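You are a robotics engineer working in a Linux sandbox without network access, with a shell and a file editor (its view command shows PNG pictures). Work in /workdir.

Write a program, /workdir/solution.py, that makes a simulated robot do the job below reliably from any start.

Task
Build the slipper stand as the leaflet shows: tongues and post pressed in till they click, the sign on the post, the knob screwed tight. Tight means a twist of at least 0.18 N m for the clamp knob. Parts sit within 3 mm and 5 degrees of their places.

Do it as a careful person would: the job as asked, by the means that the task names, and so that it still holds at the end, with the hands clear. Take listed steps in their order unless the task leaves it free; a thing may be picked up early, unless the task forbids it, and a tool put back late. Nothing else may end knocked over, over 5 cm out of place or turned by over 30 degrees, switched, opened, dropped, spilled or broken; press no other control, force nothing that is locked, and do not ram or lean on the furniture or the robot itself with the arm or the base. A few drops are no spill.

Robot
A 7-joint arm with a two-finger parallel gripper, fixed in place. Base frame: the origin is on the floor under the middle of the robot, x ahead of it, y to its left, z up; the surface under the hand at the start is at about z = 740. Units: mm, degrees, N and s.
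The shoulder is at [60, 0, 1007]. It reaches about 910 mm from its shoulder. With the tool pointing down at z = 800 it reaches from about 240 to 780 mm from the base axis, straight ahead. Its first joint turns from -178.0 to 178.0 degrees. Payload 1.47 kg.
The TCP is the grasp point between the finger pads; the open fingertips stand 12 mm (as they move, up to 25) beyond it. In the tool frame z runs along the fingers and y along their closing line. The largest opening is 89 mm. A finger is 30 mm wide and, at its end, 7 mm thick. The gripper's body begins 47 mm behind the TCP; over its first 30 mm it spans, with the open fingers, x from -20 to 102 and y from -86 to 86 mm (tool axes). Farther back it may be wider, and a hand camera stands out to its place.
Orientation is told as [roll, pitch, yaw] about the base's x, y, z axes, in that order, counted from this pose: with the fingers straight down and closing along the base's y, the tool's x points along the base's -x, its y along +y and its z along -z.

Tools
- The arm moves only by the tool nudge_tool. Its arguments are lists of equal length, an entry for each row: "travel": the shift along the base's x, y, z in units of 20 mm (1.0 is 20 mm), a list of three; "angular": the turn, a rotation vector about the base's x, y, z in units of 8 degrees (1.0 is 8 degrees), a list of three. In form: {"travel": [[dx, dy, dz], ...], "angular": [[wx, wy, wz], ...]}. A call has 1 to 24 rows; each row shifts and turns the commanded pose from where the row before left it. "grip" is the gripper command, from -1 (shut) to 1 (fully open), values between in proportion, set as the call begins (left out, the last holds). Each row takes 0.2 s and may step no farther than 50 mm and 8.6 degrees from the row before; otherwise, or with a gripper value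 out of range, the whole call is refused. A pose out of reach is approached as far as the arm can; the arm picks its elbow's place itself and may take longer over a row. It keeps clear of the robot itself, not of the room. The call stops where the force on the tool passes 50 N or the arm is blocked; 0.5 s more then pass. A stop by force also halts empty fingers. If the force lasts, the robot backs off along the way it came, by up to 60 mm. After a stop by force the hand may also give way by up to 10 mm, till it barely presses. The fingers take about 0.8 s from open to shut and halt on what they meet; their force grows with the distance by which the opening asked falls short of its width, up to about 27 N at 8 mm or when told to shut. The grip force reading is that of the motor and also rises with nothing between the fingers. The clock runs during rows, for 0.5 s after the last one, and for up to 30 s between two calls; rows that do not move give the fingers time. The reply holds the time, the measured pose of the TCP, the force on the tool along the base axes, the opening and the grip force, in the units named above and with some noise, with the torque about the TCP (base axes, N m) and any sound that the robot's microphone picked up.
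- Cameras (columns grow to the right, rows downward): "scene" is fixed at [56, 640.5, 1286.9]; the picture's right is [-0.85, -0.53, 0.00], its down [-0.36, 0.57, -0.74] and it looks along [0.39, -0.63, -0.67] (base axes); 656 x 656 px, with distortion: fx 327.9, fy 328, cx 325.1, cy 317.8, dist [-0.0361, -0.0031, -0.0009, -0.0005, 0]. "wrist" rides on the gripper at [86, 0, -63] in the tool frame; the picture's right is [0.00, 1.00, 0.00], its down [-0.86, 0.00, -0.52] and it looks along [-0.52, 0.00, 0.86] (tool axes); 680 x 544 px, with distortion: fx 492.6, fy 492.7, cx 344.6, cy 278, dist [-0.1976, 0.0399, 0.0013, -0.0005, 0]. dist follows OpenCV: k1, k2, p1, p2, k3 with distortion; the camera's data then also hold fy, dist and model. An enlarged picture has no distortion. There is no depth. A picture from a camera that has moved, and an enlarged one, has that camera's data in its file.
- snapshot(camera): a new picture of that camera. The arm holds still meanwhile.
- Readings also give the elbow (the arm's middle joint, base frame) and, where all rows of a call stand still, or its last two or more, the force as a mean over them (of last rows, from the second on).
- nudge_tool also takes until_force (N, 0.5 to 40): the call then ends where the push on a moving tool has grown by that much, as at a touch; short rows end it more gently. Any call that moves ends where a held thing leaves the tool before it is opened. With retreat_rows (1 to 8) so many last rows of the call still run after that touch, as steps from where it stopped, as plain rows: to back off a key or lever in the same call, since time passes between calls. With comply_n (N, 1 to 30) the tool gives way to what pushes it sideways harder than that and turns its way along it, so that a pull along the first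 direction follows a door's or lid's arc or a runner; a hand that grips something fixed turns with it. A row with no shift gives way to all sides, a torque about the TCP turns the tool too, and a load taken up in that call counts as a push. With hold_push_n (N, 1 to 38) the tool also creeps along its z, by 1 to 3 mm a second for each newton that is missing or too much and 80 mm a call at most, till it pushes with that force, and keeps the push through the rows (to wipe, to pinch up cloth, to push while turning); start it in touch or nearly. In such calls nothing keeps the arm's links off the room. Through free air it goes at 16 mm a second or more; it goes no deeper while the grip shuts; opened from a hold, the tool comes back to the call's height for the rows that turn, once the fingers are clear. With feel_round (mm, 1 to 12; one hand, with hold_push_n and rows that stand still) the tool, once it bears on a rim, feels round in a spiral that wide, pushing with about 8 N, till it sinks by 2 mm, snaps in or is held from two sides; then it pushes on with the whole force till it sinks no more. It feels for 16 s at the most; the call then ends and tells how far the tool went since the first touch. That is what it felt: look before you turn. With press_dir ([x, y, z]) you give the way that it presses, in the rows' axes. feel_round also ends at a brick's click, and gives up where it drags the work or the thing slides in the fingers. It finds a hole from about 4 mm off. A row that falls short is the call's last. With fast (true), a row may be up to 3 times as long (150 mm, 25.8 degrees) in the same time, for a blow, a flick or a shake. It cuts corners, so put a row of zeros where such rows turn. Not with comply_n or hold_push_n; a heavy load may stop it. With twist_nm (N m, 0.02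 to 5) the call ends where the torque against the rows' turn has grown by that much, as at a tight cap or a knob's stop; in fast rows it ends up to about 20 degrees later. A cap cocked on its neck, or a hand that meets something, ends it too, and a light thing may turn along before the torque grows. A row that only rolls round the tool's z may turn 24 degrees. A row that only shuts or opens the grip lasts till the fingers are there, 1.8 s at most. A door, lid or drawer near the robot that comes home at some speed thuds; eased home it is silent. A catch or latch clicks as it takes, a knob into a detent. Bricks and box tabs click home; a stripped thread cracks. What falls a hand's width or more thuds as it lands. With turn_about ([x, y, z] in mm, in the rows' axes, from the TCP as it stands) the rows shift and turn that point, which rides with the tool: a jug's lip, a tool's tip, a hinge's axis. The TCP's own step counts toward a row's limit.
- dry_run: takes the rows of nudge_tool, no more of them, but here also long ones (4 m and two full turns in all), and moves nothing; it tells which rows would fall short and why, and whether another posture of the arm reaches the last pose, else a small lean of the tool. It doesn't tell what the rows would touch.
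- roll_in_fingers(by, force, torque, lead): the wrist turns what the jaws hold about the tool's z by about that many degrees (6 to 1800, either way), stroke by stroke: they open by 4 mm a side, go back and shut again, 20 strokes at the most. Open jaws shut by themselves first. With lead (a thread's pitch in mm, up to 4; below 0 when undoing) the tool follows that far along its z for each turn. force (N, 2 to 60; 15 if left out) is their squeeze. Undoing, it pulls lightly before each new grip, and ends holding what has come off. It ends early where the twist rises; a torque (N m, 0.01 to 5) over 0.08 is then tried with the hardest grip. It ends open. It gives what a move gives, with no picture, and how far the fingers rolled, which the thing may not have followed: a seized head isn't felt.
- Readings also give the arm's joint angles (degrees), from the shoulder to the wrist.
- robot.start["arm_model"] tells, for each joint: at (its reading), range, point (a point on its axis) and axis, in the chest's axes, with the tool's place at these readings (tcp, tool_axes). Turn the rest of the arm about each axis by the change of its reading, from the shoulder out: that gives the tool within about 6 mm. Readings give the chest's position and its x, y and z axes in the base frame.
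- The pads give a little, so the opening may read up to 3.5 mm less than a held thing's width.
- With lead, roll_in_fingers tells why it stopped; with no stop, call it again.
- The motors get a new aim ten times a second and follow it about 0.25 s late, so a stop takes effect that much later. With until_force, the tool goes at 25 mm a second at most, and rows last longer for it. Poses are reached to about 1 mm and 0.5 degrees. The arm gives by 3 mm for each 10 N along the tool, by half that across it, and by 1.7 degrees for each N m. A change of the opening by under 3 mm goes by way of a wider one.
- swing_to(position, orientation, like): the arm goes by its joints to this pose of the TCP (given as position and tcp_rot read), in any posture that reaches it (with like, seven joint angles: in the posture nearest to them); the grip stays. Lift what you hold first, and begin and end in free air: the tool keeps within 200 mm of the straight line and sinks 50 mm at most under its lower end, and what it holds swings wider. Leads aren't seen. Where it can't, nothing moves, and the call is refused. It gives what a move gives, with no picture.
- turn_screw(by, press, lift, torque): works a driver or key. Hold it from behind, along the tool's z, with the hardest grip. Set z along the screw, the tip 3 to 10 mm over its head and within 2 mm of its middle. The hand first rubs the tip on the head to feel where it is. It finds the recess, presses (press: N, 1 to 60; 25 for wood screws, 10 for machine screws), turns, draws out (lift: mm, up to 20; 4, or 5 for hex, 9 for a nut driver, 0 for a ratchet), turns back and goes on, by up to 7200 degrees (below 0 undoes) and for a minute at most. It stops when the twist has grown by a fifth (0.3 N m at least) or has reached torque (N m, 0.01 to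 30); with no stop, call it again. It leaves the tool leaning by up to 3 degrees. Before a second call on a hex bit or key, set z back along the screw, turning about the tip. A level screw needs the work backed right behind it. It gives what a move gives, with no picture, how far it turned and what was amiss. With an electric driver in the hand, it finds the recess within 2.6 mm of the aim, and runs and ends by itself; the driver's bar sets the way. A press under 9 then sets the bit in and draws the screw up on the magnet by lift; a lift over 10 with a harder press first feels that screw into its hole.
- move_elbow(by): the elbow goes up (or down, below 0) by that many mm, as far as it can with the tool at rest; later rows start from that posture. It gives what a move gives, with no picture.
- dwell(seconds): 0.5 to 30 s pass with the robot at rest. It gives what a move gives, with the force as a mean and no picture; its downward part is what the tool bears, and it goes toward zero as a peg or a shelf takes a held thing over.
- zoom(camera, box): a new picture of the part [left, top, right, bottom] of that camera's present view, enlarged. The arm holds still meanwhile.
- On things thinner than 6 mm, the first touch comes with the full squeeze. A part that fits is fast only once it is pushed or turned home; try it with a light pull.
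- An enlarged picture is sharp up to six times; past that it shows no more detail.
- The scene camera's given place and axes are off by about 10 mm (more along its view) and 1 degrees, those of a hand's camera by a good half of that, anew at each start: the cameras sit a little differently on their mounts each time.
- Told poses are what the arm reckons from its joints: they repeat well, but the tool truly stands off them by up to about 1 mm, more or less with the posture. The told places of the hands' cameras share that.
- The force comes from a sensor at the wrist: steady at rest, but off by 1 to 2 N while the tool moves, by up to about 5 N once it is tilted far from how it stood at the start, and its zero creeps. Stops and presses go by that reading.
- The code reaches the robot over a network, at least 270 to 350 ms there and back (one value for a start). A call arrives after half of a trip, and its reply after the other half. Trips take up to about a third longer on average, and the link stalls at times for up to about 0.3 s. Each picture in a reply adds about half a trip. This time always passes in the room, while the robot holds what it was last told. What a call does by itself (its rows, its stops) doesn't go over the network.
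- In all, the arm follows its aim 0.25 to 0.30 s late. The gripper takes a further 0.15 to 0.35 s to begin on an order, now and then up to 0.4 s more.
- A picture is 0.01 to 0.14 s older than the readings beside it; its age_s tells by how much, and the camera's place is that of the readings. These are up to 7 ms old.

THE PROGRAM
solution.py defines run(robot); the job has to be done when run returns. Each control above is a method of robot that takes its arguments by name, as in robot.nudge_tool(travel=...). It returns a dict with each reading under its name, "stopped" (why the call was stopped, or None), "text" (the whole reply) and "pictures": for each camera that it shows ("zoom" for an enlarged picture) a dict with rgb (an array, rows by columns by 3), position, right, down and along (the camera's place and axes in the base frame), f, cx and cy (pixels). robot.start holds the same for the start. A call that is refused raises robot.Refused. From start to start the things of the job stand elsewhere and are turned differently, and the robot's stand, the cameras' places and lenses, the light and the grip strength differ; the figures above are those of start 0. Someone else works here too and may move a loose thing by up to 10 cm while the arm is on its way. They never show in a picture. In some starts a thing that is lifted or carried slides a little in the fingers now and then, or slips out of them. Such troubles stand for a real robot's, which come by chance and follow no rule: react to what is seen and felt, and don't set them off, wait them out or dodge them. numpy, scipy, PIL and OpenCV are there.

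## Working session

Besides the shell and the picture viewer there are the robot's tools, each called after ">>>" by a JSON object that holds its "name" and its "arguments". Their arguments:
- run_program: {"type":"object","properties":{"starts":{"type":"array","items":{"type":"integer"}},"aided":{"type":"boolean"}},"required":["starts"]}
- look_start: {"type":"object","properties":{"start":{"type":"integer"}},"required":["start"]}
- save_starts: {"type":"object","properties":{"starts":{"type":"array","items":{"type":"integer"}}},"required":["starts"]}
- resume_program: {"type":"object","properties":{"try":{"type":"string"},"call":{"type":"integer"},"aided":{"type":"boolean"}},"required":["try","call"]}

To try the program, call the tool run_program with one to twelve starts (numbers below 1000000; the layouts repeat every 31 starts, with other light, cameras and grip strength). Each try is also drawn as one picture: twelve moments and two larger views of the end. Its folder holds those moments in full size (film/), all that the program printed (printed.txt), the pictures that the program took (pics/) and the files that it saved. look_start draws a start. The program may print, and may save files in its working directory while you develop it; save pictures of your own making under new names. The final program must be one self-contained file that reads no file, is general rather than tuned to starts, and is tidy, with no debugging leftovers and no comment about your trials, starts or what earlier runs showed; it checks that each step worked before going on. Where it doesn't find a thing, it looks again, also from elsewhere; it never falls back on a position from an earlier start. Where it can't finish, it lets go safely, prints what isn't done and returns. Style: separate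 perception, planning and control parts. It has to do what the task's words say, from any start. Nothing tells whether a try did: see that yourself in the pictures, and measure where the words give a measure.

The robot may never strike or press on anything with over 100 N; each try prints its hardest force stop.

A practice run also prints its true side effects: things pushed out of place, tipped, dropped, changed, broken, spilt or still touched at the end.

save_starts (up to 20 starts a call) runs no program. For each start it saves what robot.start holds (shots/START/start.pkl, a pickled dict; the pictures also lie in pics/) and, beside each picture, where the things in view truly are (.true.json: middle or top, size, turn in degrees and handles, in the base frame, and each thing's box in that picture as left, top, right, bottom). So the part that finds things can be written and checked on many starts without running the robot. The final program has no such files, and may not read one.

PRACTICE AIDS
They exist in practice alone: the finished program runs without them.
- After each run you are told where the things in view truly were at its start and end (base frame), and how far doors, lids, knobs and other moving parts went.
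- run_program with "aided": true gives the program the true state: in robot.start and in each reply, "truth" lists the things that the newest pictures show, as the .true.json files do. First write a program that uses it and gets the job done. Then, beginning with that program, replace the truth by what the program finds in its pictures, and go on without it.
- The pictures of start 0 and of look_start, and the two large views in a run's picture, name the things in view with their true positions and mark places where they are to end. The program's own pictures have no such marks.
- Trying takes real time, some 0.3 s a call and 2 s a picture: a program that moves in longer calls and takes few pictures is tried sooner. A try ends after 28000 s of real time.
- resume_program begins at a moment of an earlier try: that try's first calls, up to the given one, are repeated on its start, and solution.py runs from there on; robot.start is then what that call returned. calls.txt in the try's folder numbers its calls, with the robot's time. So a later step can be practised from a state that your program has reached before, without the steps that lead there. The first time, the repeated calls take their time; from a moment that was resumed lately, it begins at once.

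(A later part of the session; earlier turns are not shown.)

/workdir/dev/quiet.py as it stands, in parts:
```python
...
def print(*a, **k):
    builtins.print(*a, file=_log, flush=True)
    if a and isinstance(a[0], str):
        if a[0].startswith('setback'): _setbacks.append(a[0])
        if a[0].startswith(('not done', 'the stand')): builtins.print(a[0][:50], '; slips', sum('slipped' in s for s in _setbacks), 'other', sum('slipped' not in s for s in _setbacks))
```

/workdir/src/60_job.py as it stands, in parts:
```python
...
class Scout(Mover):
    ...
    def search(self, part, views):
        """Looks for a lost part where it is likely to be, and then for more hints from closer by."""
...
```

```bash
cd /workdir; sed -n 311,620p src/60_job.py; cat dev/hooks.py dev/drops.py dev/quiet.py
```

```text
        if doubt > 10 or gap(pose, part.pose)[1] > 12:
            part.lose(pose)
            self.inspect(part, part.lost_near)

    def set_aside(self):
        """Frees the hand by laying the held part on bare table."""
        place = self.planner.drop_off(self.held, self.in_hand, self.arm.opening, self.posture())
        if place is None:
            raise Setback(f'there is no room to put the {self.held.shape.name} down')
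        self.put_down(*place)

    def make(self, move):
        self.pick(move.part, move.grip)
        if move.spot is not None:
            self.put_down(move.spot, move.joints)

    def take(self, shape):
        """Gets a part of this shape into a grip fit for mounting, by way of free spots if need be."""
        planner = self.planner
        for _ in range(8):
            parts = [part for part in self.world.loose(shape) if part.pose is not None]
            if not parts:
                raise Setback(f'no {shape.name} is to be seen')
            moves = list(filter(None, (planner.taking(part, self.posture()) for part in parts)))
            moves = moves or list(filter(None, (planner.clearing(part, self.posture()) for part in parts)))
            if not moves:
                parts[0].lose(parts[0].pose)
                raise Setback(f'there is no way to take the {shape.name}')
            self.make(min(moves, key=lambda move: move.cost))
            if self.held:
                return
        raise Setback(f'the {shape.name} does not come to lie well')

    def lay_out(self):
        """Moves early those parts that the growing stand would put out of reach."""
        for part in self.world.parts:
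            world, double = self.world.just_before(part)
            later = Planner(self.planner.kinematics, world)
            if part.pose is not None and later.taking(double, self.posture()) is None:
                finals, obstacles = later.final_grips(part.shape), later.obstacles([double], 8.0)
                move = self.planner.relay(part, self.posture(), finals, obstacles, berth=110)
                if move:
                    self.make(move)


class Fitter(Handler):
    """Mounts the parts on the stand."""

    def tool_for(self, seat, height=0.0):
        """The tool's pose when the held part is that high over seat."""
        return self.world.base @ seat @ shift(z=height) @ inverse(self.in_hand)

    def height_over(self, seat):
        return self.arm.pose[2, 3] - self.tool_for(seat)[2, 3]

    def is_over(self, seat, height, distance, angle):
        return np.less(gap(self.arm.pose @ self.in_hand, self.world.base @ seat @ shift(z=height)), (distance, angle)).all()

    def take_aim(self, reach):
        """One look that measures both the held part and what it is to go on."""
        view = self.look()
        if not self.feel_out(view):
            raise Setback(f'the {self.held.shape.name} is not where it should be in the fingers')
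        self.check_base(view, reach)
        return view

    def approach(self):
        """Brings the held part high over the best free seat, and tells which that is."""
        shape = self.held.shape
        seat, joints, cost = self.planner.best_seat(shape, self.in_hand, self.arm.opening, self.posture())
        if not np.isfinite(cost):
            raise Setback(f'the place of the {shape.name} is out of reach')
        self.travel(self.tool_for(seat, APPROACH[shape]), joints)
        self.take_aim(6.0)
        return seat

    def line_up(self, seat, height):
        """Brings the held part over its seat, as nearly as the arm can place it."""
        arm = self.arm
        if not self.planner.obstacles(sideways=0.0).hand_clear(self.tool_for(seat)[None], hand_skin(arm.opening))[0]:
            raise Setback(f'the {self.held.shape.name} has slid too far in the fingers')
        for _ in range(3):
            if not arm.straight(self.tool_for(seat, height), 0.5, until_force=8):
                arm.step(10 * UP)
            self.check_hold()
            if self.is_over(seat, height, 2.5, 1.0):
                return

    def hover(self, seat, height):
        """Holds the part over its seat, and corrects that till a picture bears it out."""
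        for _ in range(4):
            self.line_up(seat, height)
            self.take_aim(2.5)
            if self.is_over(seat, height, 3.0, 1.5):
                return
        raise Setback(f'the {self.held.shape.name} does not come over its place')

    def press(self, seat, force, steer=True):
        """Pushes the held part down to its seat, or till that force is met."""
        error = (self.world.base @ seat - self.arm.pose @ self.in_hand)[:3, 3]
        self.arm.push(max(-error[2], 0) + 0.3 * force, force, error[:2] * steer)
        self.check_hold()

    def feel_round(self, radius, force):
        self.arm.feel_round(radius, force)
        self.check_hold()

    def draw_out(self, seat, height):
        self.arm.straight(shift(z=height - self.height_over(seat)) @ self.arm.pose, 0.1, until_force=8)
        self.check_hold()

    def let_go(self, seat):
        part = self.held
        self.arm.open_to(self.arm.opening + RELEASE)
        self.held, part.pose, part.seat = None, None, seat
        self.arm.straight(self.arm.pose @ shift(z=-55), 0.6)

    def push_home(self, seat, free):
        """Presses on a part that is in its socket; tells whether it clicks, or else stands a light pull."""
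        arm = self.arm
        self.press(seat, 13.0, steer=False)
        if arm.clicked:
            return True
        arm.step((3 + 0.3 * (arm.force - free)[2]) * UP)
        self.check_hold()
        fast = (free - arm.force)[2] > 2.5 and self.height_over(seat) < 7
        if fast:
            arm.step(-3 * UP)
        return fast

    def plug(self):
        """Presses the held tongue or post into its socket till it clicks."""
        arm, seat, height = self.arm, self.approach(), TENON + 6
        for _ in range(5):
            self.hover(seat, height)
            free, arm.clicked = arm.force, False
            self.press(seat @ shift(y=1.0), 6.0)
            if not arm.clicked and self.height_over(seat) > TENON - 3.5:
                self.feel_round(3, 10)
            if arm.clicked or (self.height_over(seat) < TENON - 3.5 and self.push_home(seat, free)):
                return self.let_go(seat)
            self.draw_out(seat, height)
        raise Setback(f'the {self.held.shape.name} does not click in')

    def plug_standing(self, part, seat):
        """Presses home a tongue or post that has fallen into its socket; if it won't click, keeps it in hand."""
        ranked = self.planner.rank_grips(part, mounting_grips(part.shape), self.posture())
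        if not ranked:
            raise Setback(f'there is no way to take the {part.shape.name}')
        free = self.grasp(part, ranked[0][1])
        seat, part.pose, self.arm.clicked = seat @ ranked[0][1].onset, None, False
        if self.push_home(seat, free):
            return self.let_go(seat)
        self.draw_out(seat, APPROACH[part.shape])

    def hang_sign(self):
        """Lowers the held sign over the stud till it sits on the post's shoulder."""
        arm, (post,) = self.arm, self.world.mounted(POST)
        on_post = inverse(post.seat) @ self.approach()
        beside = min((arm.pose @ shift(-25, side) for side in (45, -45)), key=lambda pose: np.hypot(*pose[:2, 3]))
        if arm.straight(beside, 0.5):
            self.check_seat(post, [self.take_aim(3.0)], 5.0)
        self.check_hold()
        seat = post.seat @ on_post
        for _ in range(4):
            self.hover(seat, 56)
            self.press(seat, 5.0)
            if self.height_over(seat) > 25:
                self.feel_round(4, 8)
            if 2.5 < self.height_over(seat) < 30:
                self.press(seat, 10.0, steer=False)
            if self.height_over(seat) < 2.5:
                return self.let_go(seat)
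            self.draw_out(seat, 56)
        raise Setback('the sign does not go down on the post')

    def start_knob(self):
        """Sets the held knob on the stud and turns it into the first of the thread."""
        arm, seat = self.arm, self.approach()
        for _ in range(5):
            self.hover(seat, 24)
            self.press(seat, 4.0)
            if self.height_over(seat) > THREAD_LENGTH + 2.5:
                self.feel_round(3, 6)
            if self.height_over(seat) < THREAD_LENGTH + 2.5:
                break
            self.draw_out(seat, 24)
        else:
            raise Setback('the knob does not go on the stud')
        axis = (arm.pose @ self.in_hand)[:3, 3]
        angles = np.radians(np.linspace(0, np.clip(150 - np.degrees(arm.joints[6]), 5, 90), 10))
        arm.follow([twist(np.r_[0, 0, 0, -angle * UP], axis) @ arm.pose for angle in angles], hold_push_n=3, twist_nm=0.1)
        self.check_hold()
        knob, pose = self.held, arm.pose @ self.in_hand
        arm.open_to(arm.opening + RELEASE)
        self.held, knob.seat = None, inverse(self.world.base) @ laid_flat(KNOB, pose, pose[2, 3])

    def reach_knob(self, knob):
        """Brings the open fingers round the head of the mounted knob."""
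        arm = self.arm
        goals = [grip.on(self.world.pose_of(knob)) for grip in mounting_grips(KNOB)]
        goal = min(goals, key=lambda pose: gap(pose, arm.pose)[1])
        if gap(goal, arm.pose)[0] > 12:
            arm.open_to(KNOB.size[0] + RELEASE)
            joints, costs = self.planner.postures(goals, self.planner.obstacles(but=[knob]), PALM_SKIN, self.posture(), lift=45)
            grip = mounting_grips(KNOB)[costs.argmin()]
            self.travel(shift(z=45) @ goals[costs.argmin()], joints[costs.argmin()])
            self.check_seat(knob, [self.look()], 5.0)
            goal = grip.on(self.world.pose_of(knob))
        if not arm.straight(goal, 0.12, until_force=6):
            raise Setback('the fingers met something on their way to the knob')

    def tighten(self):
        """Screws the knob down till the twist has risen twice running to what counts as tight."""
        arm, (knob,), (post,) = self.arm, self.world.mounted(KNOB), self.world.mounted(POST)
        self.reach_knob(knob)
        home = post.seat @ KNOB_ON_POST
        for _ in range(7):
            tight, rolled = arm.roll(720, TIGHT, THREAD_PITCH)
            knob.seat[2, 3] = max(home[2, 3], knob.seat[2, 3] - rolled / 360 * THREAD_PITCH)
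            if tight and rolled < 20:
                return arm.straight(shift(z=55) @ arm.pose, 0.6)
        raise Setback('the knob does not come tight')

    def mount(self, shape):
        world, to_do = self.world, len(self.world.loose(shape))
        for part in world.loose(shape) if shape in PLUGS and not self.held else ():
            seat = None if part.pose is None else world.seat_at(shape, part.pose, TENON - 2, 15)
            if seat is not None and not self.held:
                self.plug_standing(part, seat)
        if len(world.loose(shape)) == to_do:
            if not self.held:
                self.take(shape)
            {SIGN: self.hang_sign, KNOB: self.start_knob}.get(shape, self.plug)()


class Builder(Fitter):
    """Takes the leaflet's steps in order; after a setback it finds out how things stand and goes on from there."""

    def __init__(self, robot):
        super().__init__(robot)
        self.done = set()

    def steps_left(self):
        """The steps still to take, each as its name and its action."""
        steps = [('finding the kit', self.get_bearings), ('laying out the parts', self.lay_out)]
        steps = [step for step in steps if step[0] not in self.done]
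        steps += [(f'mounting the {part.shape.name}', functools.partial(self.mount, part.shape))
                  for part in self.world.parts if part.seat is None]
        return steps + [step for step in [('tightening the knob', self.tighten)] if step[0] not in self.done]

    def back_off(self):
        self.arm.straight(shift(z=60) @ self.arm.pose, 0.3, until_force=15)
        self.check_hold()

    def recover(self):
        """Backs off, looks everything over, frees the hand and finds what is lost."""
        self.back_off()
        if self.camera.calibrated:
            views = self.survey()
            lost = self.lost_parts()
            if self.held:
                self.set_aside()
                views = self.survey() if lost else views
            for part in lost:
                self.search(part, views)

    def withdraw(self):
        """Puts down what is still held and takes the hand well clear."""
        for _ in range(3):
            try:
                if self.held:
                    self.set_aside()
                return self.travel(max(self.survey_poses()[::4], key=lambda pose: gap(pose, self.world.base)[0]))
            except Setback:
                with contextlib.suppress(Setback):
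                    self.back_off()

    def build(self):
        setbacks, unsettled = collections.Counter(), False
        while (steps := self.steps_left()) and setbacks[len(steps)] < 10:
            name, action = steps[0]
            try:
                if unsettled:
                    self.recover()
                else:
                    action()
                    self.done.add(name)
                unsettled = False
            except Setback as setback:
                print(f'setback while {name}: {setback}')
                setbacks[len(steps)] += 1
                unsettled = True
        if self.camera.calibrated:
            self.withdraw()
        print('not done: ' + ', '.join(name for name, _ in steps) if steps else 'the stand is built')


def run(robot):
    Builder(robot).build()
import pickle, time as _time, functools
np.set_printoptions(suppress=True, precision=2, linewidth=200)
_B = {}
def _brief(o):
    keep = [l for l in o['text'].split('\n') if not l.startswith(('chest', 'elbow', 'joints allow', 'force' if 'mean force' in o else '$', 'grasp_force' if o['gripper_width'] > 60 else '$', '$' if _B.get('knob') else 'moment'))]
    return ' '.join(keep).replace('mean force','mf').replace('grasp_force','g').replace('position: ', '').replace('tcp_rot: ', '').replace('gripper_width', 'w').replace('joint angles', 'q').replace('; the commanded pose now lies on the row\'s line, as far along as the tool got','').replace('the force on the tool changed by as much as was asked','touch')
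class _Spy:
    def __init__(s, r): s._r = r; s.start = r.start; s.Refused = r.Refused; s.n = 0
    def __getattr__(s, name):
        def call(**kw):
            try: o = getattr(s._r, name)(**kw)
            except s.Refused as e: print('   REFUSED', name, kw if name == 'swing_to' else '', e); raise
            s.n += 1
            opts = {k: v for k, v in kw.items() if k not in ('travel', 'angular', 'camera', 'position', 'orientation', 'like')}
            if name == 'snapshot':
                b = _B.get('b'); print(f'   #{s.n} snap'); _B.setdefault('truths', []).append(o.get('truth'))
                if b: pickle.dump(dict(pic=o['pictures']['wrist'], pos=b.arm.reading['position'], rot=b.arm.reading['tcp_rot'], w=b.arm.reading['gripper_width'], mount=b.camera.mount, tint=b.camera.table_tint,
                    base=b.world.base, level=b.world.level, things=[(sh.name, p) for sh, p in b.world.things()], parts=[(p.pose, p.seat) for p in b.world.parts], held=b.held and b.held.shape.name, in_hand=b.in_hand, truth=o.get('truth')), open(f'v{s.n:03d}.pkl', 'wb'))
            else:
                print(f'   #{s.n} {name[:5]}{len(kw.get("travel", ()))}', opts or '', _brief(o), 'STOPPED' if o['stopped'] else '')
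            return o
        return call
_fit_pose = fit_pose
def _trace(cls, name, show=None):
    f = getattr(cls, name)
    @functools.wraps(f)
    def g(self, *a, **k):
        t = _time.process_time(); r = f(self, *a, **k)
        print(f'  {name} {_time.process_time()-t:.1f}s', show(self, r, *a) if show else '')
        return r
    setattr(cls, name, g)
def _p(M): return None if M is None else np.r_[M[:3, 3], Rotation.from_matrix(M[:3, :3]).as_rotvec(degrees=True)].round(2)
def _parts(b, *a): return [(p.shape.name, None if p.pose is None else (transform(p.pose, p.shape.middle).round(1).tolist(), p.pose[2, :3].round().tolist())) for p in b.world.parts if p.seat is None]
_trace(Builder, 'find_parts', _parts)
_trace(Builder, 'get_bearings', lambda b, r: (_p(b.camera.mount), _p(b.world.base)))
_trace(Builder, 'inspect', lambda b, r, part, place: (part.shape.name, place.round(), r, _p(b.world.pose_of(part)), None if b.world.pose_of(part) is None else transform(b.world.pose_of(part), part.shape.middle).round(1)))
_trace(Builder, 'survey', lambda b, r: [p.shape.name for p in b.lost_parts()])
_trace(Planner, 'clearing', lambda s, r, *a: r and r.part.shape.name)
_trace(Planner, 'taking', lambda s, r, *a: r and (_p(r.grip.pose), r.grip.opening, round(r.cost, 2), _p(r.spot)))
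def fit_pose(shape, guess, views, freedom, others=(), reach=5.0, axes=np.eye(3), about=None):
    import sys
    r = _fit_pose(shape, guess, views, freedom, others, reach, axes, about); who = sys._getframe(1).f_code.co_name
    if who not in ('detect', '<listcomp>', 'calibrate', 'best_pose'):
        print(f'  fit {who} {shape.name} d', _p(inverse(guess) @ r.pose), f'seen {r.seen:.2f} agree {r.agreement:.2f}')
    return r
_init = Builder.__init__
def _new_init(self, robot):
    _init(self, _Spy(robot)); _B['b'] = self; self.first = robot.start
Builder.__init__ = _new_init

def save_state(b):
    pickle.dump(dict(mount=b.camera.mount, tint=b.camera.table_tint, cells=b.world.cells, base=b.world.base, level=b.world.level,
        parts=[(p.pose, p.seat) for p in b.world.parts], held=b.held and b.world.parts.index(b.held), in_hand=b.in_hand,
        start={k: v for k, v in b.first.items() if k != 'pictures'}, reading={k: v for k, v in b.arm.reading.items() if k != 'pictures'}), open(f's{b.robot.n:03d}.pkl', 'wb'))
def load_state(robot, path):
    d = pickle.load(open(path, 'rb')); now = robot.start; robot.start = d['start']
    b = Builder(robot); b.arm.reading = now if 'position' in now else d['reading']
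    b.camera.mount, b.camera.table_tint, b.world.cells, b.world.base, b.world.level = d['mount'], d['tint'], d['cells'], d['base'], d['level']
    for p, (pose, seat) in zip(b.world.parts, d['parts']): p.pose, p.seat = pose, seat
    b.held = None if d['held'] is None else b.world.parts[d['held']]; b.in_hand = d['in_hand']; b.done = {'finding the kit', 'laying out the parts'}; b.robot.n = int(path[-7:-4])
    return b
def _saving(name):
    f = getattr(Builder, name)
    def g(self, *a, **k):
        print('==', name, getattr(a[0], 'name', '') if a else '', 'at call', self.robot.n); save_state(self)
        return f(self, *a, **k)
    setattr(Builder, name, g)
for _n in ('mount', 'plug', 'hang_sign', 'start_knob', 'tighten', 'recover'): _saving(_n)

_NAMES = {'long tongue': 'long tongue', 'short tongue': 'short tongue', 'post': 'stand post', 'sign': 'sign', 'knob': 'knob'}
_inspect = Builder.inspect
def _checked_inspect(self, part, place):
    _B['truths'] = []; r = _inspect(self, part, place); pose = self.world.pose_of(part)
    at = place if pose is None else transform(pose, part.shape.middle)
    T = [t for tr in _B['truths'] if tr for t in (tr['things'] if isinstance(tr, dict) else tr) if _NAMES[part.shape.name] in t['name']]
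    t = min(T, key=lambda t: np.linalg.norm(np.array(t['centre']) - at), default=None)
    print('  INSPECT', self.robot.n, part.shape.name, r, 'at', at.round(), 'true', t and (t['centre'], t.get('tilt'), round(float(np.linalg.norm(np.array(t['centre']) - at)), 1)),
          'tilt', None if pose is None else round(float(np.degrees(np.arccos(np.clip(pose[2, 2], -1, 1))))), 'up', None if pose is None else pose[2, :3].round(2))
    return r
Builder.inspect = _checked_inspect
_travel, _press = Builder.travel, Builder.press
def _rng(b):
    if 'rng' not in _B: _B['rng'] = np.random.default_rng(int(b.first['pictures']['wrist']['rgb'].sum()) if 'pictures' in b.first else 0); _B['drops'] = 0
    return _B['rng']
def _release(b, poses):
    arm = b.arm; _B['drops'] += 1; g = float(np.clip(2 * (arm.opening + 14) / FULL_OPENING - 1, -1, 1))
    print('  DROP', b.robot.n, b.held.shape.name, transform(arm.pose @ b.in_hand, b.held.shape.middle).round())
    arm.follow([arm.pose, *poses], grip=g); arm.send(np.zeros((6, 6))); arm.shut(); b.check_hold()
def _dropping_travel(self, goal, like=None):
    r = _rng(self)
    if self.held and _B['drops'] < 6 and r.random() < 0.33:
        path = self.planner.path(self.arm.pose, self.posture(), goal, self.skin(), like)
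        if path:
            rise, across, descent = path; K = self.planner.kinematics; arm = self.arm
            if len(rise): self.check_move(arm.follow([arm.pose, *rise]))
            qs = np.vstack([np.linspace(a, b, 20) for a, b in itertools.pairwise(across)]); k = int(r.integers(2, len(qs) + 4))
            for a, b in itertools.pairwise(across[:min(k, len(qs) - 1) // 20 + 1] + [qs[min(k, len(qs) - 1)]]): self.cross(a, b)
            _release(self, K.forward(qs[k:k + 3])[0] if k < len(qs) - 3 else [arm.pose])
            return _travel(self, goal, like)
    return _travel(self, goal, like)
def _dropping_press(self, seat, force, steer=True):
    r = _rng(self)
    if _B['drops'] < 7 and steer and r.random() < 0.1: _release(self, [self.arm.pose])
    return _press(self, seat, force, steer)
Builder.travel, Builder.press = _dropping_travel, _dropping_press
import builtins
_log = open('log.txt', 'w'); _setbacks = []
def print(*a, **k):
    builtins.print(*a, file=_log, flush=True)
    if a and isinstance(a[0], str):
        if a[0].startswith('setback'): _setbacks.append(a[0])
        if a[0].startswith(('not done', 'the stand')): builtins.print(a[0][:50], '; slips', sum('slipped' in s for s in _setbacks), 'other', sum('slipped' not in s for s in _setbacks))
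```

```bash
cd /workdir; cat dev/t_plan.py dev/st.py dev/cases.py dev/t_one.py dev/log.sh dev/ev.sh; nproc; ls runs | tail -30
```

```text
from maps import *
import time
def truth(k):
    out={}
    for f in glob.glob(f'/workdir/shots/{k}/pics/*.true.json'):
        for t in json.load(open(f))['things']: out[(t['name'],tuple(t['centre']))]=t
    return list(out.values())
def pose_of(t,sh):
    R=S.turn('z',t['yaw'])@(S.FLAT if t['tilt']>45 else np.eye(4))
    return S.shift(*t['centre'])@R@S.shift(*-sh.middle)
def synth(k):
    w=S.World(740.); T=truth(k); w.cells[:]=w.UNSEEN
    X,Y=np.indices(w.CELLS)*w.CELL+w.CORNER[:,None,None]
    ys=[t['centre'][1] for t in T if 'tongue' in t['name']]; lf=[t for t in T if 'leaflet' in t['name']]
    ymin=lf[0]['centre'][1]-255 if lf else min(ys)-200
    w.cells[(X>255)&(X<1020)&(Y>ymin)&(Y<750)]=w.FREE
    for t in T:
        sh=next((SH[n] for n,m in NAMES.items() if m in t['name']),None)
        if sh is S.BASE: w.base=pose_of(t,sh)
        elif sh: next(p for p in w.parts if p.shape is sh and p.pose is None).pose=pose_of(t,sh)
        elif 'leaflet' in t['name']: w.cells[(X>t['centre'][0]-98)&(abs(Y-t['centre'][1])<205)]=w.TAKEN
        else: w.cells[(abs(X-t['centre'][0])<max(t['size'][:2])/2)&(abs(Y-t['centre'][1])<max(t['size'][:2])/2)]=w.TAKEN
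    tl=[t['centre'] for t in T if 'nine' in t['name']]
    if tl:
        for i,j in ((0,0),(0,1),(0,2),(1,0),(1,1),(1,2),(2,1),(2,2)): w.cells[(abs(X-tl[0][0]-75*i)<24)&(abs(Y-tl[0][1]-75*j)<22)]=w.TAKEN
        w.cells[(X>tl[0][0]-10)&(Y>tl[0][1]+200)]=w.TAKEN
    if not lf:
        bx,by=w.base[:2,3]; far=max(S.transform(p.pose,p.shape.corners)[:,0].max() for p in w.parts if p.pose is not None and p.pose[1,3]<by+60)
        w.cells[(X>max(far+12,785))&(abs(Y-(by-285))<205)]=w.TAKEN
    return w,pickle.load(open(f'/workdir/shots/{k}/start.pkl','rb')),bool(lf),bool(tl)
class FakeArm:
    def __init__(s,b,start): s.joints=np.radians(start['joint angles']); s.pose=b.planner.kinematics.forward(s.joints)[0][0]; s.opening=88.
    def straight(s,*a): return False
class Dry(S.Builder):
    def __init__(s,w,start):
        s.world=w; s.planner=S.Planner(S.Kinematics(start),w); s.arm=FakeArm(s,start); s.held=None; s.log=[]; s.spots=[]
    def travel(s,goal,like=None):
        p=s.planner.path(s.arm.pose,s.arm.joints,goal,s.skin(),like)
        if p is None: raise S.Setback(f'no path held={s.held and s.held.shape.name} {s.arm.pose[:3,3].round()} {goal[:3,3].round()} {goal[:3,2].round(1)}')
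        s.arm.pose=goal; s.arm.joints=s.planner.kinematics.converge(goal[None],[p[1][-1]])[0][0]
    def pick(s,part,grip):
        s.arm.opening=min(s.arm.opening,grip.opening); s.travel(S.shift(*45*S.way_out(grip.on(part.pose)))@grip.on(part.pose),grip.joints); s.was=S.transform(part.pose,part.shape.middle)
        s.arm.pose=S.shift(z=30)@grip.on(part.pose); s.held,s.in_hand,part.pose=part,S.inverse(grip.pose),None; s.arm.opening=grip.width; s.grip=grip
    def put_down(s,spot,j):
        s.travel(S.shift(z=35)@spot@S.inverse(s.in_hand),j); s.held.pose=spot; s.spots.append((s.held.shape,spot))
        s.log.append(f'{s.held.shape.name[0]}>{np.linalg.norm(S.transform(spot,s.held.shape.middle)-s.was):.0f}'+(f'(c{s.grip.cost:.1f},o{s.grip.opening-s.grip.width:.0f})' if s.grip.cost>1 or s.grip.opening-s.grip.width<20 else '')); s.held=None
    def search(s,shape): pass
    def inspect(s,*a): pass
    def check_hold(s): pass
    def take_aim(s,reach): pass
    def check_seat(s,*a): pass
    def hover(s,seat,h):
        s.arm.pose=s.tool_for(seat); j,ok=s.planner.kinematics.converge(s.arm.pose[None],[s.arm.joints]); s.arm.joints=j[0]
        s.log.append(f'{s.held.shape.name[0].upper()}{"*" if 0.8<s.arm.pose[2,2]*-1<0.9 else ""}{s.planner.kinematics.strain(j)[0]:.1f}'+('' if ok[0] else '!!'))
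        s.held.seat=seat; s.held=None; s.arm.opening+=16; s.arm.pose=s.arm.pose@S.shift(z=-55); s.arm.joints=s.planner.kinematics.converge(s.arm.pose[None],[s.arm.joints])[0][0]; raise StopIteration
def sim(k):
    w,start,lf,tl=synth(k); b=Dry(w,start); t=time.time(); w0=draw_world(w)
    if any(p.pose is None for p in w.parts): b.log.append('MISSING')
    try:
        b.arm.pose=b.survey_poses()[-1]; b.arm.joints=b.planner.kinematics.solve(b.arm.pose,None)
        b.lay_out()
        for sh in S.ORDER:
            try: b.mount(sh)
            except StopIteration: pass
    except S.Setback as e: b.log.append('FAIL '+str(e))
    h=w.stamp(np.zeros(w.CELLS,np.float32),b.spots)[::-1,::-1]; w0[h>0]=w0[h>0]//2+np.array([127,100,0],np.uint8); cv2.putText(w0,str(k),(10,40),0,1.4,(0,255,255),3)
    return f'{k} '+' '.join(b.log)+f' {time.time()-t:.0f}s',w0
if __name__=='__main__':
    from multiprocessing import Pool
    ks=[int(a) for a in sys.argv[1:]] or range(31)
    with Pool(2) as P: R=P.map(sim,ks,1)
    print('\n'.join(r[0] for r in R)); tiles([r[1][:,100:760] for r in R],6 if len(R)>12 else 3,270 if len(R)>12 else 500)
from maps import *
class Stub:
    Refused=Exception
def state(run,n):
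    d=pickle.load(open(f'{rundir(run)}/s{n:03d}.pkl','rb')); r=Stub(); r.start=d['start']; b=S.Builder(r); b.arm.reading=d['reading']
    b.camera.mount, b.camera.table_tint, b.world.cells, b.world.base, b.world.level = d['mount'], d['tint'], d['cells'], d['base'], d['level']
    for p, (pose, seat) in zip(b.world.parts, d['parts']): p.pose, p.seat = pose, seat
    b.held = None if d['held'] is None else b.world.parts[d['held']]; b.in_hand = d['in_hand']; return b
from viz import *
import re,os,time
def world_at(run,n,cells=True):
    d=pickle.load(open(f'{rundir(run)}/v{n:03d}.pkl','rb')); w=S.World(d['level']); w.base=d['base']
    for p,(pose,seat) in zip(w.parts,d['parts']): p.pose,p.seat=pose,seat
    ss=sorted(int(os.path.basename(f)[1:-4]) for f in glob.glob(rundir(run)+'/s*.pkl'))
    first=pickle.load(open(f'{rundir(run)}/s{ss[0]:03d}.pkl','rb'))['cells']
    w.cells=pickle.load(open(f'{rundir(run)}/s{max([s for s in ss if s<=n]+ss[:1]):03d}.pkl','rb'))['cells']
    w.clutter=np.isin(first,(w.UNSEEN,w.TAKEN))
    return w
def events(run):
    snaps=[]; out=[]
    for l in open(rundir(run)+'/log.txt'):
        m=re.match(r'   #(\d+) snap',l)
        if m: snaps.append(int(m[1]))
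        elif l.startswith('  survey'): out.append(('survey',run,snaps[-6:],eval(l[l.index('['):]))); snaps=[]
        elif l.startswith('  inspect'):
            m=re.match(r"  inspect \S+ \('(.*?)', array\(\[(.*?)\]\), (\w+)",l); out.append(('inspect',run,snaps[-4:],m[1],np.array(eval(m[2])),m[3]=='True')); snaps=[]
        elif l.startswith('=='): snaps=[]
    return out
def true_loose(views,w,name):
    T={}
    for v in views:
        for t in v.d['truth'] or ():
            if NAMES[name] in t['name']: T[tuple(t['centre'])]=t
    known=[S.transform(w.pose_of(p),p.shape.middle) for p in w.parts if p.shape.name==name and w.pose_of(p) is not None]
    return [t for t in T.values() if all(np.linalg.norm(k-t['centre'])>8 for k in known)]
def inspect_case(run,n):
    e=next(e for e in events(run) if e[0]=='inspect' and e[2] and e[2][-1]>=n-3)
    V=[load(run,k) for k in e[2]]; w=world_at(run,e[2][-1]); return e,V,w
from cases import *
ims=[]
for a in sys.argv[1:]:
    run,n=a.split(':'); e,V,w=inspect_case(run,int(n)); sh=SH[e[3]]; print(a,e[2:],[(t['centre'],t['tilt']) for t in true_loose(V,w,e[3])])
    B=[S.Backdrop(v,w.things()) for v in V]; se=S.Search(sh,B,w); c=se.candidates(); g=[]
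    for s,p in c:
        if all(S.unlike(sh,p,o) for _,o in g) and len(g)<3: g.append((s,p))
    for s,p in g:
        f=S.fit_pose(sh,p,V,S.FREELY,w.things(),reach=3.); print('   ',round(s,2),S.transform(f.pose,sh.middle).round(),f.pose[2,:3],'ag %.2f'%f.agreement,[tuple(np.round(S.overlap(b,sh,f.pose),2).tolist()) for b in B])
    ims+=[draw(v,[(sh,g[0][1])],w.things()) for v in V]+[np.zeros_like(V[0].image,np.uint8)]*(4-len(V))
tiles(ims,4,400)
#!/bin/bash
# usage: log.sh run_start from to  (call numbers); compact log
d=$(ls -d /workdir/runs/$(printf %03d ${1%%_*})_start*${1#*_} 2>/dev/null | head -1)
awk -v a=$2 -v b=$3 '{ if (match($0,/^   #[0-9]+/)) n=substr($0,5,RLENGTH-4)+0; if (n>=a && n<=b) print }' $(ls $d/log.txt $d/printed.txt 2>/dev/null | head -1) | grep -v ' snap$' | sed -E "s/ +/ /g; s/'//g; s/until_force/uf/; s/stopped in row [0-9]+: touch //; s/ t: [0-9.]+//; s/nudge/n/; s/ g: [0-9.]+//; s/([0-9]\.[0-9]{2})[0-9]+/\1/g" | cut -c1-${4:-190}
#!/bin/bash
# usage: ev.sh run_start [from to]; events only
d=/workdir/runs/$(printf %03d ${1%%_*})_start${1#*_}
awk -v a=${2:-0} -v b=${3:-99999} '{ if (match($0,/^   #[0-9]+/)) n=substr($0,5,RLENGTH-4)+0; if (n>=a && n<=b) { if ($0 ~ /^setback/) print "[" n "] " $0; else if ($0 ~ /DROP|INSPECT|^ +survey|clearing|NOTE/) print } }' $d/log.txt | sed -E "s/ +/ /g; s/setback while [^:]*: //; s/\.0([],])/\1/g; s/\. /  /g; s/ +/ /g; s/ tongue//g; s/ out of the fingers//; s/ None up None//; s/INSPECT/I/; s/survey [0-9.]+s/sv/; s/'//g" | cut -c1-150
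2
016_start31
016_start32
016_start33
016_start37
017_start32
018_start0
018_start1
018_start2
019_start40
019_start41
019_start42
019_start43
019_start45
019_start46
020_start128
020_start132
020_start133
020_start153
021_start155
021_start156
021_start157
021_start158
021_start160
021_start162
021_start165
021_start167
021_start168
021_start177
021_start179
021_start180
```

```bash
cd /workdir; dev/log.sh 21_168 640 690 260
```

```text
 #640 swing0 [535.3, 244.8, 816.4] [35.8, 30.0, -172.5] force: [-0.2, -0.5, 0.5] w: 48.9 q: [43.4, 27.7, -1.1, 113.2, -57.5, 56.8, 85.7] 
 #641 swing0 [523.9, 272.7, 812.2] [0.1, 53.9, 144.4] force: [-0.3, -0.5, 0.9] w: 48.9 q: [50.1, 28.3, -2.7, 117.0, -71.2, 56.5, 137.4] 
 #642 n1 {grip: 0.57} [523.8, 272.8, 812.2] [0.2, 53.9, 144.5] mf: [-0.04, -0.54, 0.79] w: 69.6 q: [50.1, 28.3, -2.7, 117.1, -71.2, 56.5, 137.4] 
 fit sight short tongue d [-3.02 -0. -2.59 0. -0.14 -0. ] seen 1.00 agree 1.00
 #644 n4 [522.2, 268.2, 796.6] [-0.5, 54.1, 144.5] mf: [-0.15, -0.07, 0.43] w: 70.0 q: [48.3, 29.6, -1.2, 117.9, -74.1, 55.8, 140.5] 
 #645 n9 {uf: 5} [523.7, 269.1, 766.9] [0.0, 53.9, 144.6] mf: [-0.4, -0.02, 0.91] w: 69.6 q: [48.5, 34.3, -1.6, 115.9, -75.3, 55.0, 143.1] 
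 #646 n1 {grip: -1.0} [523.6, 269.0, 766.9] [0.0, 53.9, 144.6] mf: [-0.5, -0.2, 0.94] w: 44.0 q: [48.5, 34.2, -1.6, 115.9, -75.3, 55.0, 143.1] 
 #647 n8 {uf: 12} [523.9, 268.9, 796.4] [0.0, 53.9, 144.6] mf: [-0.18, -0.45, 0.69] w: 44.0 q: [48.2, 29.9, -1.2, 117.3, -73.5, 56.1, 139.8] 
== plug at call 647
 #648 n6 [524.0, 268.8, 917.1] [0.0, 53.9, 144.6] mf: [-0.48, -0.59, 0.24] w: 44.0 q: [47.5, 15.0, 0.6, 118.4, -65.7, 62.0, 125.1] 
 #649 swing0 [477.7, 162.0, 890.1] [-13.1, -0.1, 77.3] force: [-0.1, -0.2, -0.1] w: 44.0 q: [21.0, -4.4, 2.5, 138.9, -12.9, 35.6, 136.1] 
 #650 swing0 [478.6, -55.9, 935.2] [-0.3, -36.0, -4.9] force: [-0.4, -0.8, 0.1] w: 44.0 q: [-24.5, -24.1, 23.8, 159.5, 42.3, 8.9, 145.5] 
 #651 n5 [537.2, -62.3, 904.8] [0.2, -36.0, -5.1] mf: [-0.41, -0.51, 0.01] w: 44.0 q: [-24.3, -5.6, 23.8, 149.8, 41.5, -0.8, 143.4] 
 fit feel_out short tongue d [-0.76 -0.76 -1.12 -0.64 -0.31 1.41] seen 0.79 agree 0.96
 fit check_base base d [-2.74 -2.01 -0.66 -0.01 0. 0.12] seen 0.34 agree 0.97
 #653 n5 {uf: 8} [538.5, -59.6, 881.3] [0.3, -37.2, -6.2] mf: [-0.97, -0.51, 0.0] w: 44.0 q: [-16.3, 1.7, 21.7, 142.5, 84.5, -7.2, 104.5] 
 #654 n4 {uf: 8} [532.4, -61.6, 871.3] [0.9, -36.0, -7.2] mf: [-0.98, -0.44, 1.58] w: 44.0 q: [-16.6, 2.5, 21.7, 142.3, 88.1, -7.0, 101.4] STOPPED
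 #655 n4 [531.2, -61.2, 877.5] [0.9, -35.7, -7.1] mf: [-0.04, -0.44, 0.19] w: 44.0 q: [-16.7, -0.2, 20.6, 147.1, 67.4, -5.9, 121.7] 
 #656 n4 {uf: 8} [538.9, -59.5, 884.5] [0.1, -37.2, -6.2] mf: [-0.55, -0.7, 0.07] w: 44.0 q: [-16.7, 0.7, 21.8, 144.5, 75.3, -7.2, 113.8] 
 fit feel_out short tongue d [-0.16 2.1 -1.53 -0.65 0.22 -0.31] seen 0.74 agree 0.48
 fit feel_out short tongue d [ 4.75 -4.89 4.23 6.4 -2.66 -1.29] seen 0.65 agree 0.42
 fit feel_out short tongue d [ 2.92 8.16 -5.44 7.25 -0.51 -2.83] seen 0.77 agree 0.78
 fit feel_out short tongue d [-2.18 -5.34 1.62 -2.65 1.39 -0.18] seen 0.69 agree 0.34
 fit feel_out short tongue d [ 3.49 10.77 -1.28 2.97 -1.38 -1.54] seen 0.82 agree 0.55
 fit feel_out short tongue d [-4.67 -7.18 -0.2 -4.11 2.78 -0.03] seen 0.65 agree 0.30
 fit check_base base d [-1.59 -0.13 -0.06 -0. 0. 0.08] seen 0.38 agree 0.35
setback while mounting the short tongue: the base is no longer where it was
== recover at call 657
 #658 n8 {uf: 15} [535.3, -60.5, 938.1] [0.1, -36.5, -6.3] mf: [-0.32, -0.63, 0.34] w: 44.0 q: [-27.7, -12.2, 24.9, 150.4, 29.5, 4.8, 156.1] 
 #659 swing0 [513.2, -131.6, 1004.4] [-32.7, -17.1, 51.4] force: [-0.2, -0.6, 0.1] w: 44.0 q: [-31.7, -21.9, 16.4, 147.1, 20.3, 18.3, 102.1] 
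 #660 swing0 [458.9, -198.6, 1068.8] [-32.7, 17.4, 91.8] force: [-0.5, -0.6, 0.2] w: 44.0 q: [-35.0, -31.6, 7.4, 144.2, 12.4, 31.1, 47.0] 
 #661 swing0 [373.6, -251.9, 1124.4] [-0.2, 35.9, 145.7] force: [0.0, -0.7, -0.1] w: 44.0 q: [-38.3, -41.3, -1.6, 141.0, 3.4, 44.6, -7.2] 
 #663 swing0 [544.9, -314.4, 1126.1] [0.1, 35.9, 149.9] force: [-0.6, -0.3, 0.2] w: 44.0 q: [-34.5, -6.0, 1.0, 112.5, 3.3, 37.7, -5.3] 
 #665 swing0 [628.9, 1.4, 1125.3] [-0.2, 35.9, 179.8] force: [-0.4, -0.6, 0.1] w: 44.0 q: [-2.9, -7.8, 2.8, 114.5, 0.7, 37.4, -0.2] 
 #667 swing0 [546.8, 313.6, 1124.2] [-0.1, 35.8, -150.2] force: [-0.2, -0.4, 0.4] w: 44.0 q: [28.9, -5.7, 4.3, 112.3, -2.5, 37.7, 4.9] 
 #669 swing0 [373.7, 252.2, 1124.5] [-0.1, 35.9, -146.3] force: [-0.3, -0.7, 0.4] w: 44.0 q: [34.7, -41.4, 4.4, 141.0, -0.1, 44.6, 5.2] 
 #671 swing0 [450.3, -0.1, 1124.6] [-0.2, 36.0, -179.9] force: [-0.6, -0.4, 0.1] w: 44.0 q: [0.3, -44.2, -0.4, 142.7, 0.1, 45.5, -0.3] 
 fit survey base d [-0.22 0.91 0. 0. 0. 0.51] seen 0.25 agree 0.51
 fit locate_base base d [-2.08 1.91 -0. 0. 0. 1.02] seen 0.40 agree 0.65
 survey 8.7s []
 #673 swing0 [528.9, -100.9, 1052.9] [2.8, 22.8, 140.4] force: [0.1, 0.0, -0.1] w: 44.0 q: [-7.2, -13.4, 0.8, 123.3, -18.0, 53.6, 42.3] 
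 #674 swing0 [572.8, -226.9, 940.7] [11.7, 29.5, 103.7] force: [-0.1, -0.6, -0.1] w: 44.0 q: [-11.8, 17.1, -1.1, 104.0, -35.9, 62.0, 84.8] 
 #675 swing0 [562.6, -352.3, 798.4] [2.2, 50.6, 64.9] force: [-0.5, -0.1, -0.3] w: 44.0 q: [-17.5, 47.6, -2.4, 85.0, -52.8, 69.2, 126.7] 
 fit feel_out short tongue d [-0.49 0.54 0.52 1.51 0.2 0.16] seen 0.79 agree 0.32
 fit feel_out short tongue d [-0.61 0.68 0.62 1.19 0.25 0.2 ] seen 0.78 agree 0.30
 fit feel_out short tongue d [ 1.93 0.39 -0.45 0.38 -1.12 0.04] seen 0.81 agree 0.23
 fit feel_out short tongue d [-2.46 -4.22 3.1 0.36 1.26 0.33] seen 0.80 agree 0.32
 fit feel_out short tongue d [ 2.01 2.87 -1.11 -0.99 -1.2 0.09] seen 0.83 agree 0.20
 fit feel_out short tongue d [-5.1 -9.37 6.45 -8.8 1.97 2.17] seen 0.73 agree 0.79
 #677 n4 {uf: 3.0} [562.9, -351.9, 784.8] [2.2, 51.0, 64.9] force: [-0.1, 0.6, 2.1] w: 44.0 q: [-17.1, 49.3, -2.8, 84.4, -53.1, 68.5, 127.7] 
 #678 n1 {grip: 0.35} [562.7, -351.8, 784.3] [1.8, 50.5, 64.6] mf: [-0.37, -0.38, 0.72] w: 60.1 q: [-17.3, 49.0, -2.7, 84.9, -53.0, 67.9, 127.9] 
 #679 n5 [563.9, -352.6, 829.5] [1.8, 50.5, 64.6] mf: [-0.57, -0.24, 0.59] w: 60.1 q: [-17.0, 44.3, -2.9, 85.6, -51.8, 70.5, 124.5] 
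== mount short tongue at call 679
 taking 0.4s (array([ 0. , -20.97, 104.23, -106.65, 106.65, 34.65]), np.float64(70.0), np.float64(2.88), None)
 #680 swing0 [563.2, -348.6, 811.5] [-0.2, 54.1, 61.8] force: [-0.2, -0.3, 0.8] w: 60.1 q: [-14.6, 47.6, -4.3, 84.4, -53.4, 71.9, 129.1] 
 #681 n1 {grip: 0.57} [562.9, -348.9, 811.6] [-0.1, 54.1, 61.8] mf: [-0.27, -0.44, 0.62] w: 70.0 q: [-14.7, 47.6, -4.3, 84.5, -53.4, 71.9, 129.1] 
 fit sight short tongue d [ 0.45 -0. -1.29 0. -0.93 -0. ] seen 1.00 agree 1.00
 #683 n4 [560.8, -348.4, 796.9] [0.3, 54.0, 63.3] mf: [-0.58, -0.51, 0.16] w: 70.0 q: [-16.0, 48.1, -2.8, 85.8, -55.5, 70.5, 130.4] 
 #684 n9 {uf: 5} [561.1, -350.3, 767.1] [0.3, 54.0, 63.3] mf: [-0.73, -0.3, 0.51] w: 70.0 q: [-15.9, 51.9, -3.4, 84.3, -55.8, 68.8, 132.2] 
 #685 n1 {grip: -1.0} [560.6, -350.4, 767.3] [0.2, 54.0, 62.8] mf: [-0.37, -0.31, 0.51] w: 44.0 q: [-15.9, 52.0, -3.4, 84.1, -55.4, 69.1, 132.2] 
 #686 n8 {uf: 12} [560.5, -350.6, 797.5] [0.2, 53.9, 62.8] mf: [-0.5, -0.55, -0.2] w: 44.0 q: [-15.6, 48.4, -3.5, 85.2, -54.7, 70.5, 130.1] 
== plug at call 686
 #687 n9 [441.8, -276.3, 976.8] [-0.2, 53.8, 62.6] mf: [-0.7, -0.39, -0.02] w: 44.0 q: [-12.6, 7.7, -0.5, 117.1, -52.6, 79.8, 126.1] 
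 #688 swing0 [506.6, -83.7, 896.1] [-9.3, 1.1, 40.1] force: [-0.3, -0.7, 0.2] w: 44.0 q: [-11.1, -1.6, 3.0, 133.0, -10.3, 42.8, 139.0] 
 #689 swing0 [538.3, -62.5, 935.2] [0.1, -36.1, -5.2] force: [0.0, -0.3, 0.2] w: 44.0 q: [-27.9, -11.0, 24.9, 149.4, 31.8, 5.2, 152.5] 
 #690 n4 [537.0, -62.2, 904.9] [0.1, -36.1, -4.7] mf: [-0.27, -0.51, 0.1] w: 44.0 q: [-21.4, -5.6, 20.8, 150.0, 40.5, -1.0, 143.8] 
```

```bash
cd /workdir; cat > dev/t_q.py <<'E'
import re,glob,numpy as np
rows=[]
for f in sorted(glob.glob('/workdir/runs/02[01]_*/log.txt')+glob.glob('/workdir/runs/019_*/log.txt')):
    prev=None; seq=[]
    for l in open(f):
        m=re.match(r'   #(\d+) (\w+)',l); q=re.search(r'q: (\[.*?\])',l)
        if m and q:
            q=np.array(eval(q[1]))
            if m[2].startswith('swing'):
                if len(seq)>4 and abs(seq[0][1][2])>14: rows.append((f.split('/')[3],seq))
                seq=[(int(m[1]),q)]
            elif seq: seq.append((int(m[1]),q))
for r,s in rows:
    print(r,s[0][0],'j3',[int(q[2]) for _,q in s][:12],'j6',[int(q[5]) for _,q in s][:12],'j7',int(s[0][1][6]),int(s[-1][1][6]))
E
python3 dev/t_q.py | cut -c1-170 | head -50
```

```text
019_start41 94 j3 [48, -13, -22, -30, -18, 3, -26, -26, -23, -23, -10] j6 [-4, -12, -15, -18, -13, -10, -18, -18, -14, -14, -16] j7 -144 -40
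019_start43 292 j3 [-22, -16, -10, -7, -7, -8, -14] j6 [-68, -38, -34, -30, -31, -41, -62] j7 66 80
020_start128 58 j3 [46, 47, 27, 3, -1, -1, 56, 66] j6 [9, -2, -4, -10, -12, -12, -5, 14] j7 -154 -154
020_start128 157 j3 [-24, -19, -50, -60, -59, -95, -110] j6 [0, -7, -13, -21, -21, -32, -51] j7 -144 -57
020_start128 231 j3 [46, 38, 27, 30, 30, 28, 25] j6 [-56, -22, -19, -23, -23, -18, -20] j7 32 67
021_start155 242 j3 [15, 5, -8, -12, -12, 3, 1] j6 [0, -4, -8, -9, -10, -5, -3] j7 -141 -169
021_start156 279 j3 [-18, -18, -18, -17, -17, -18] j6 [49, 49, 46, 42, 42, 46] j7 24 23
021_start156 461 j3 [-41, 29, 18, 13, 13, 44, 44, 59] j6 [2, -3, -8, -12, -12, -5, -5, 13] j7 -149 -155
021_start158 179 j3 [38, 38, 38, 38, 38, 36] j6 [7, 7, 7, 7, 7, 21] j7 146 149
021_start158 310 j3 [-70, -47, -34, -25, -25, -44, -44, -72] j6 [35, 3, 0, -2, -2, -3, -3, 22] j7 161 155
021_start158 418 j3 [-14, -12, -20, -54, -53, -84, -84, -138] j6 [7, 0, -5, -15, -15, -21, -21, -40] j7 -142 -71
021_start160 112 j3 [14, 14, 14, 14, 14, 15] j6 [104, 104, 102, 100, 100, 103] j7 -147 -147
021_start160 499 j3 [15, 15, 15, 15, 15, 15] j6 [103, 103, 102, 100, 100, 103] j7 -147 -147
021_start162 243 j3 [43, 4, 4, 4, 4, 4, 53] j6 [0, -10, -10, -10, -10, -10, 1] j7 -149 -154
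021_start162 500 j3 [15, 1, 14, -4, 8, -14, -6, -56, -55, -60, -61, -61] j6 [-4, -6, -4, -7, -5, -7, -5, -15, -12, -17, -14, -18] j7 -145 -143
021_start165 58 j3 [-62, -69, -60, -59, -89, -128] j6 [-1, 13, 10, 10, 15, 35] j7 145 149
021_start165 106 j3 [16, 16, 16, 14, 14, 15, 18] j6 [104, 103, 103, 100, 100, 103, 127] j7 -147 -143
021_start165 116 j3 [52, 17, -10, -11, 6, 6, 5] j6 [-3, -10, -17, -17, -14, -14, -18] j7 -143 -70
021_start165 328 j3 [-17, -8, -2, 3, 0, -3, 12, 12, -3, -24] j6 [1, -6, -7, -6, -6, -7, -3, -3, -7, 14] j7 -141 -144
021_start165 539 j3 [16, 12, 7, 7, 8, 8, 12, 12, 17] j6 [9, 0, 0, 0, -2, -2, 2, 2, 9] j7 141 138
021_start168 185 j3 [21, 8, 26, 30, 30, 30, 52, 52, 66] j6 [0, -5, -12, -17, -17, -17, -12, -12, 11] j7 145 129
021_start168 650 j3 [23, 23, 21, 21, 20, 21, 24] j6 [8, 0, -7, -7, -5, -7, 4] j7 145 156
021_start168 689 j3 [24, 20, 29, 27, 29, 26, 26] j6 [5, -1, -2, -2, -3, -2, 10] j7 152 159
021_start168 730 j3 [24, 22, 19, 20, 18, 20, 19, 14, 12, 13, 16] j6 [5, -1, -6, -7, -5, -6, -7, -6, -5, -7, 4] j7 151 165
021_start168 865 j3 [15, 15, 15, 15, 16, 20, 42, 41, 38] j6 [-1, -4, -4, -2, -4, -9, 3, 16, 29] j7 146 155
021_start168 907 j3 [25, 30, 33, 33, 30, 33, 36] j6 [8, -1, -8, -8, -6, -7, 3] j7 146 126
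```

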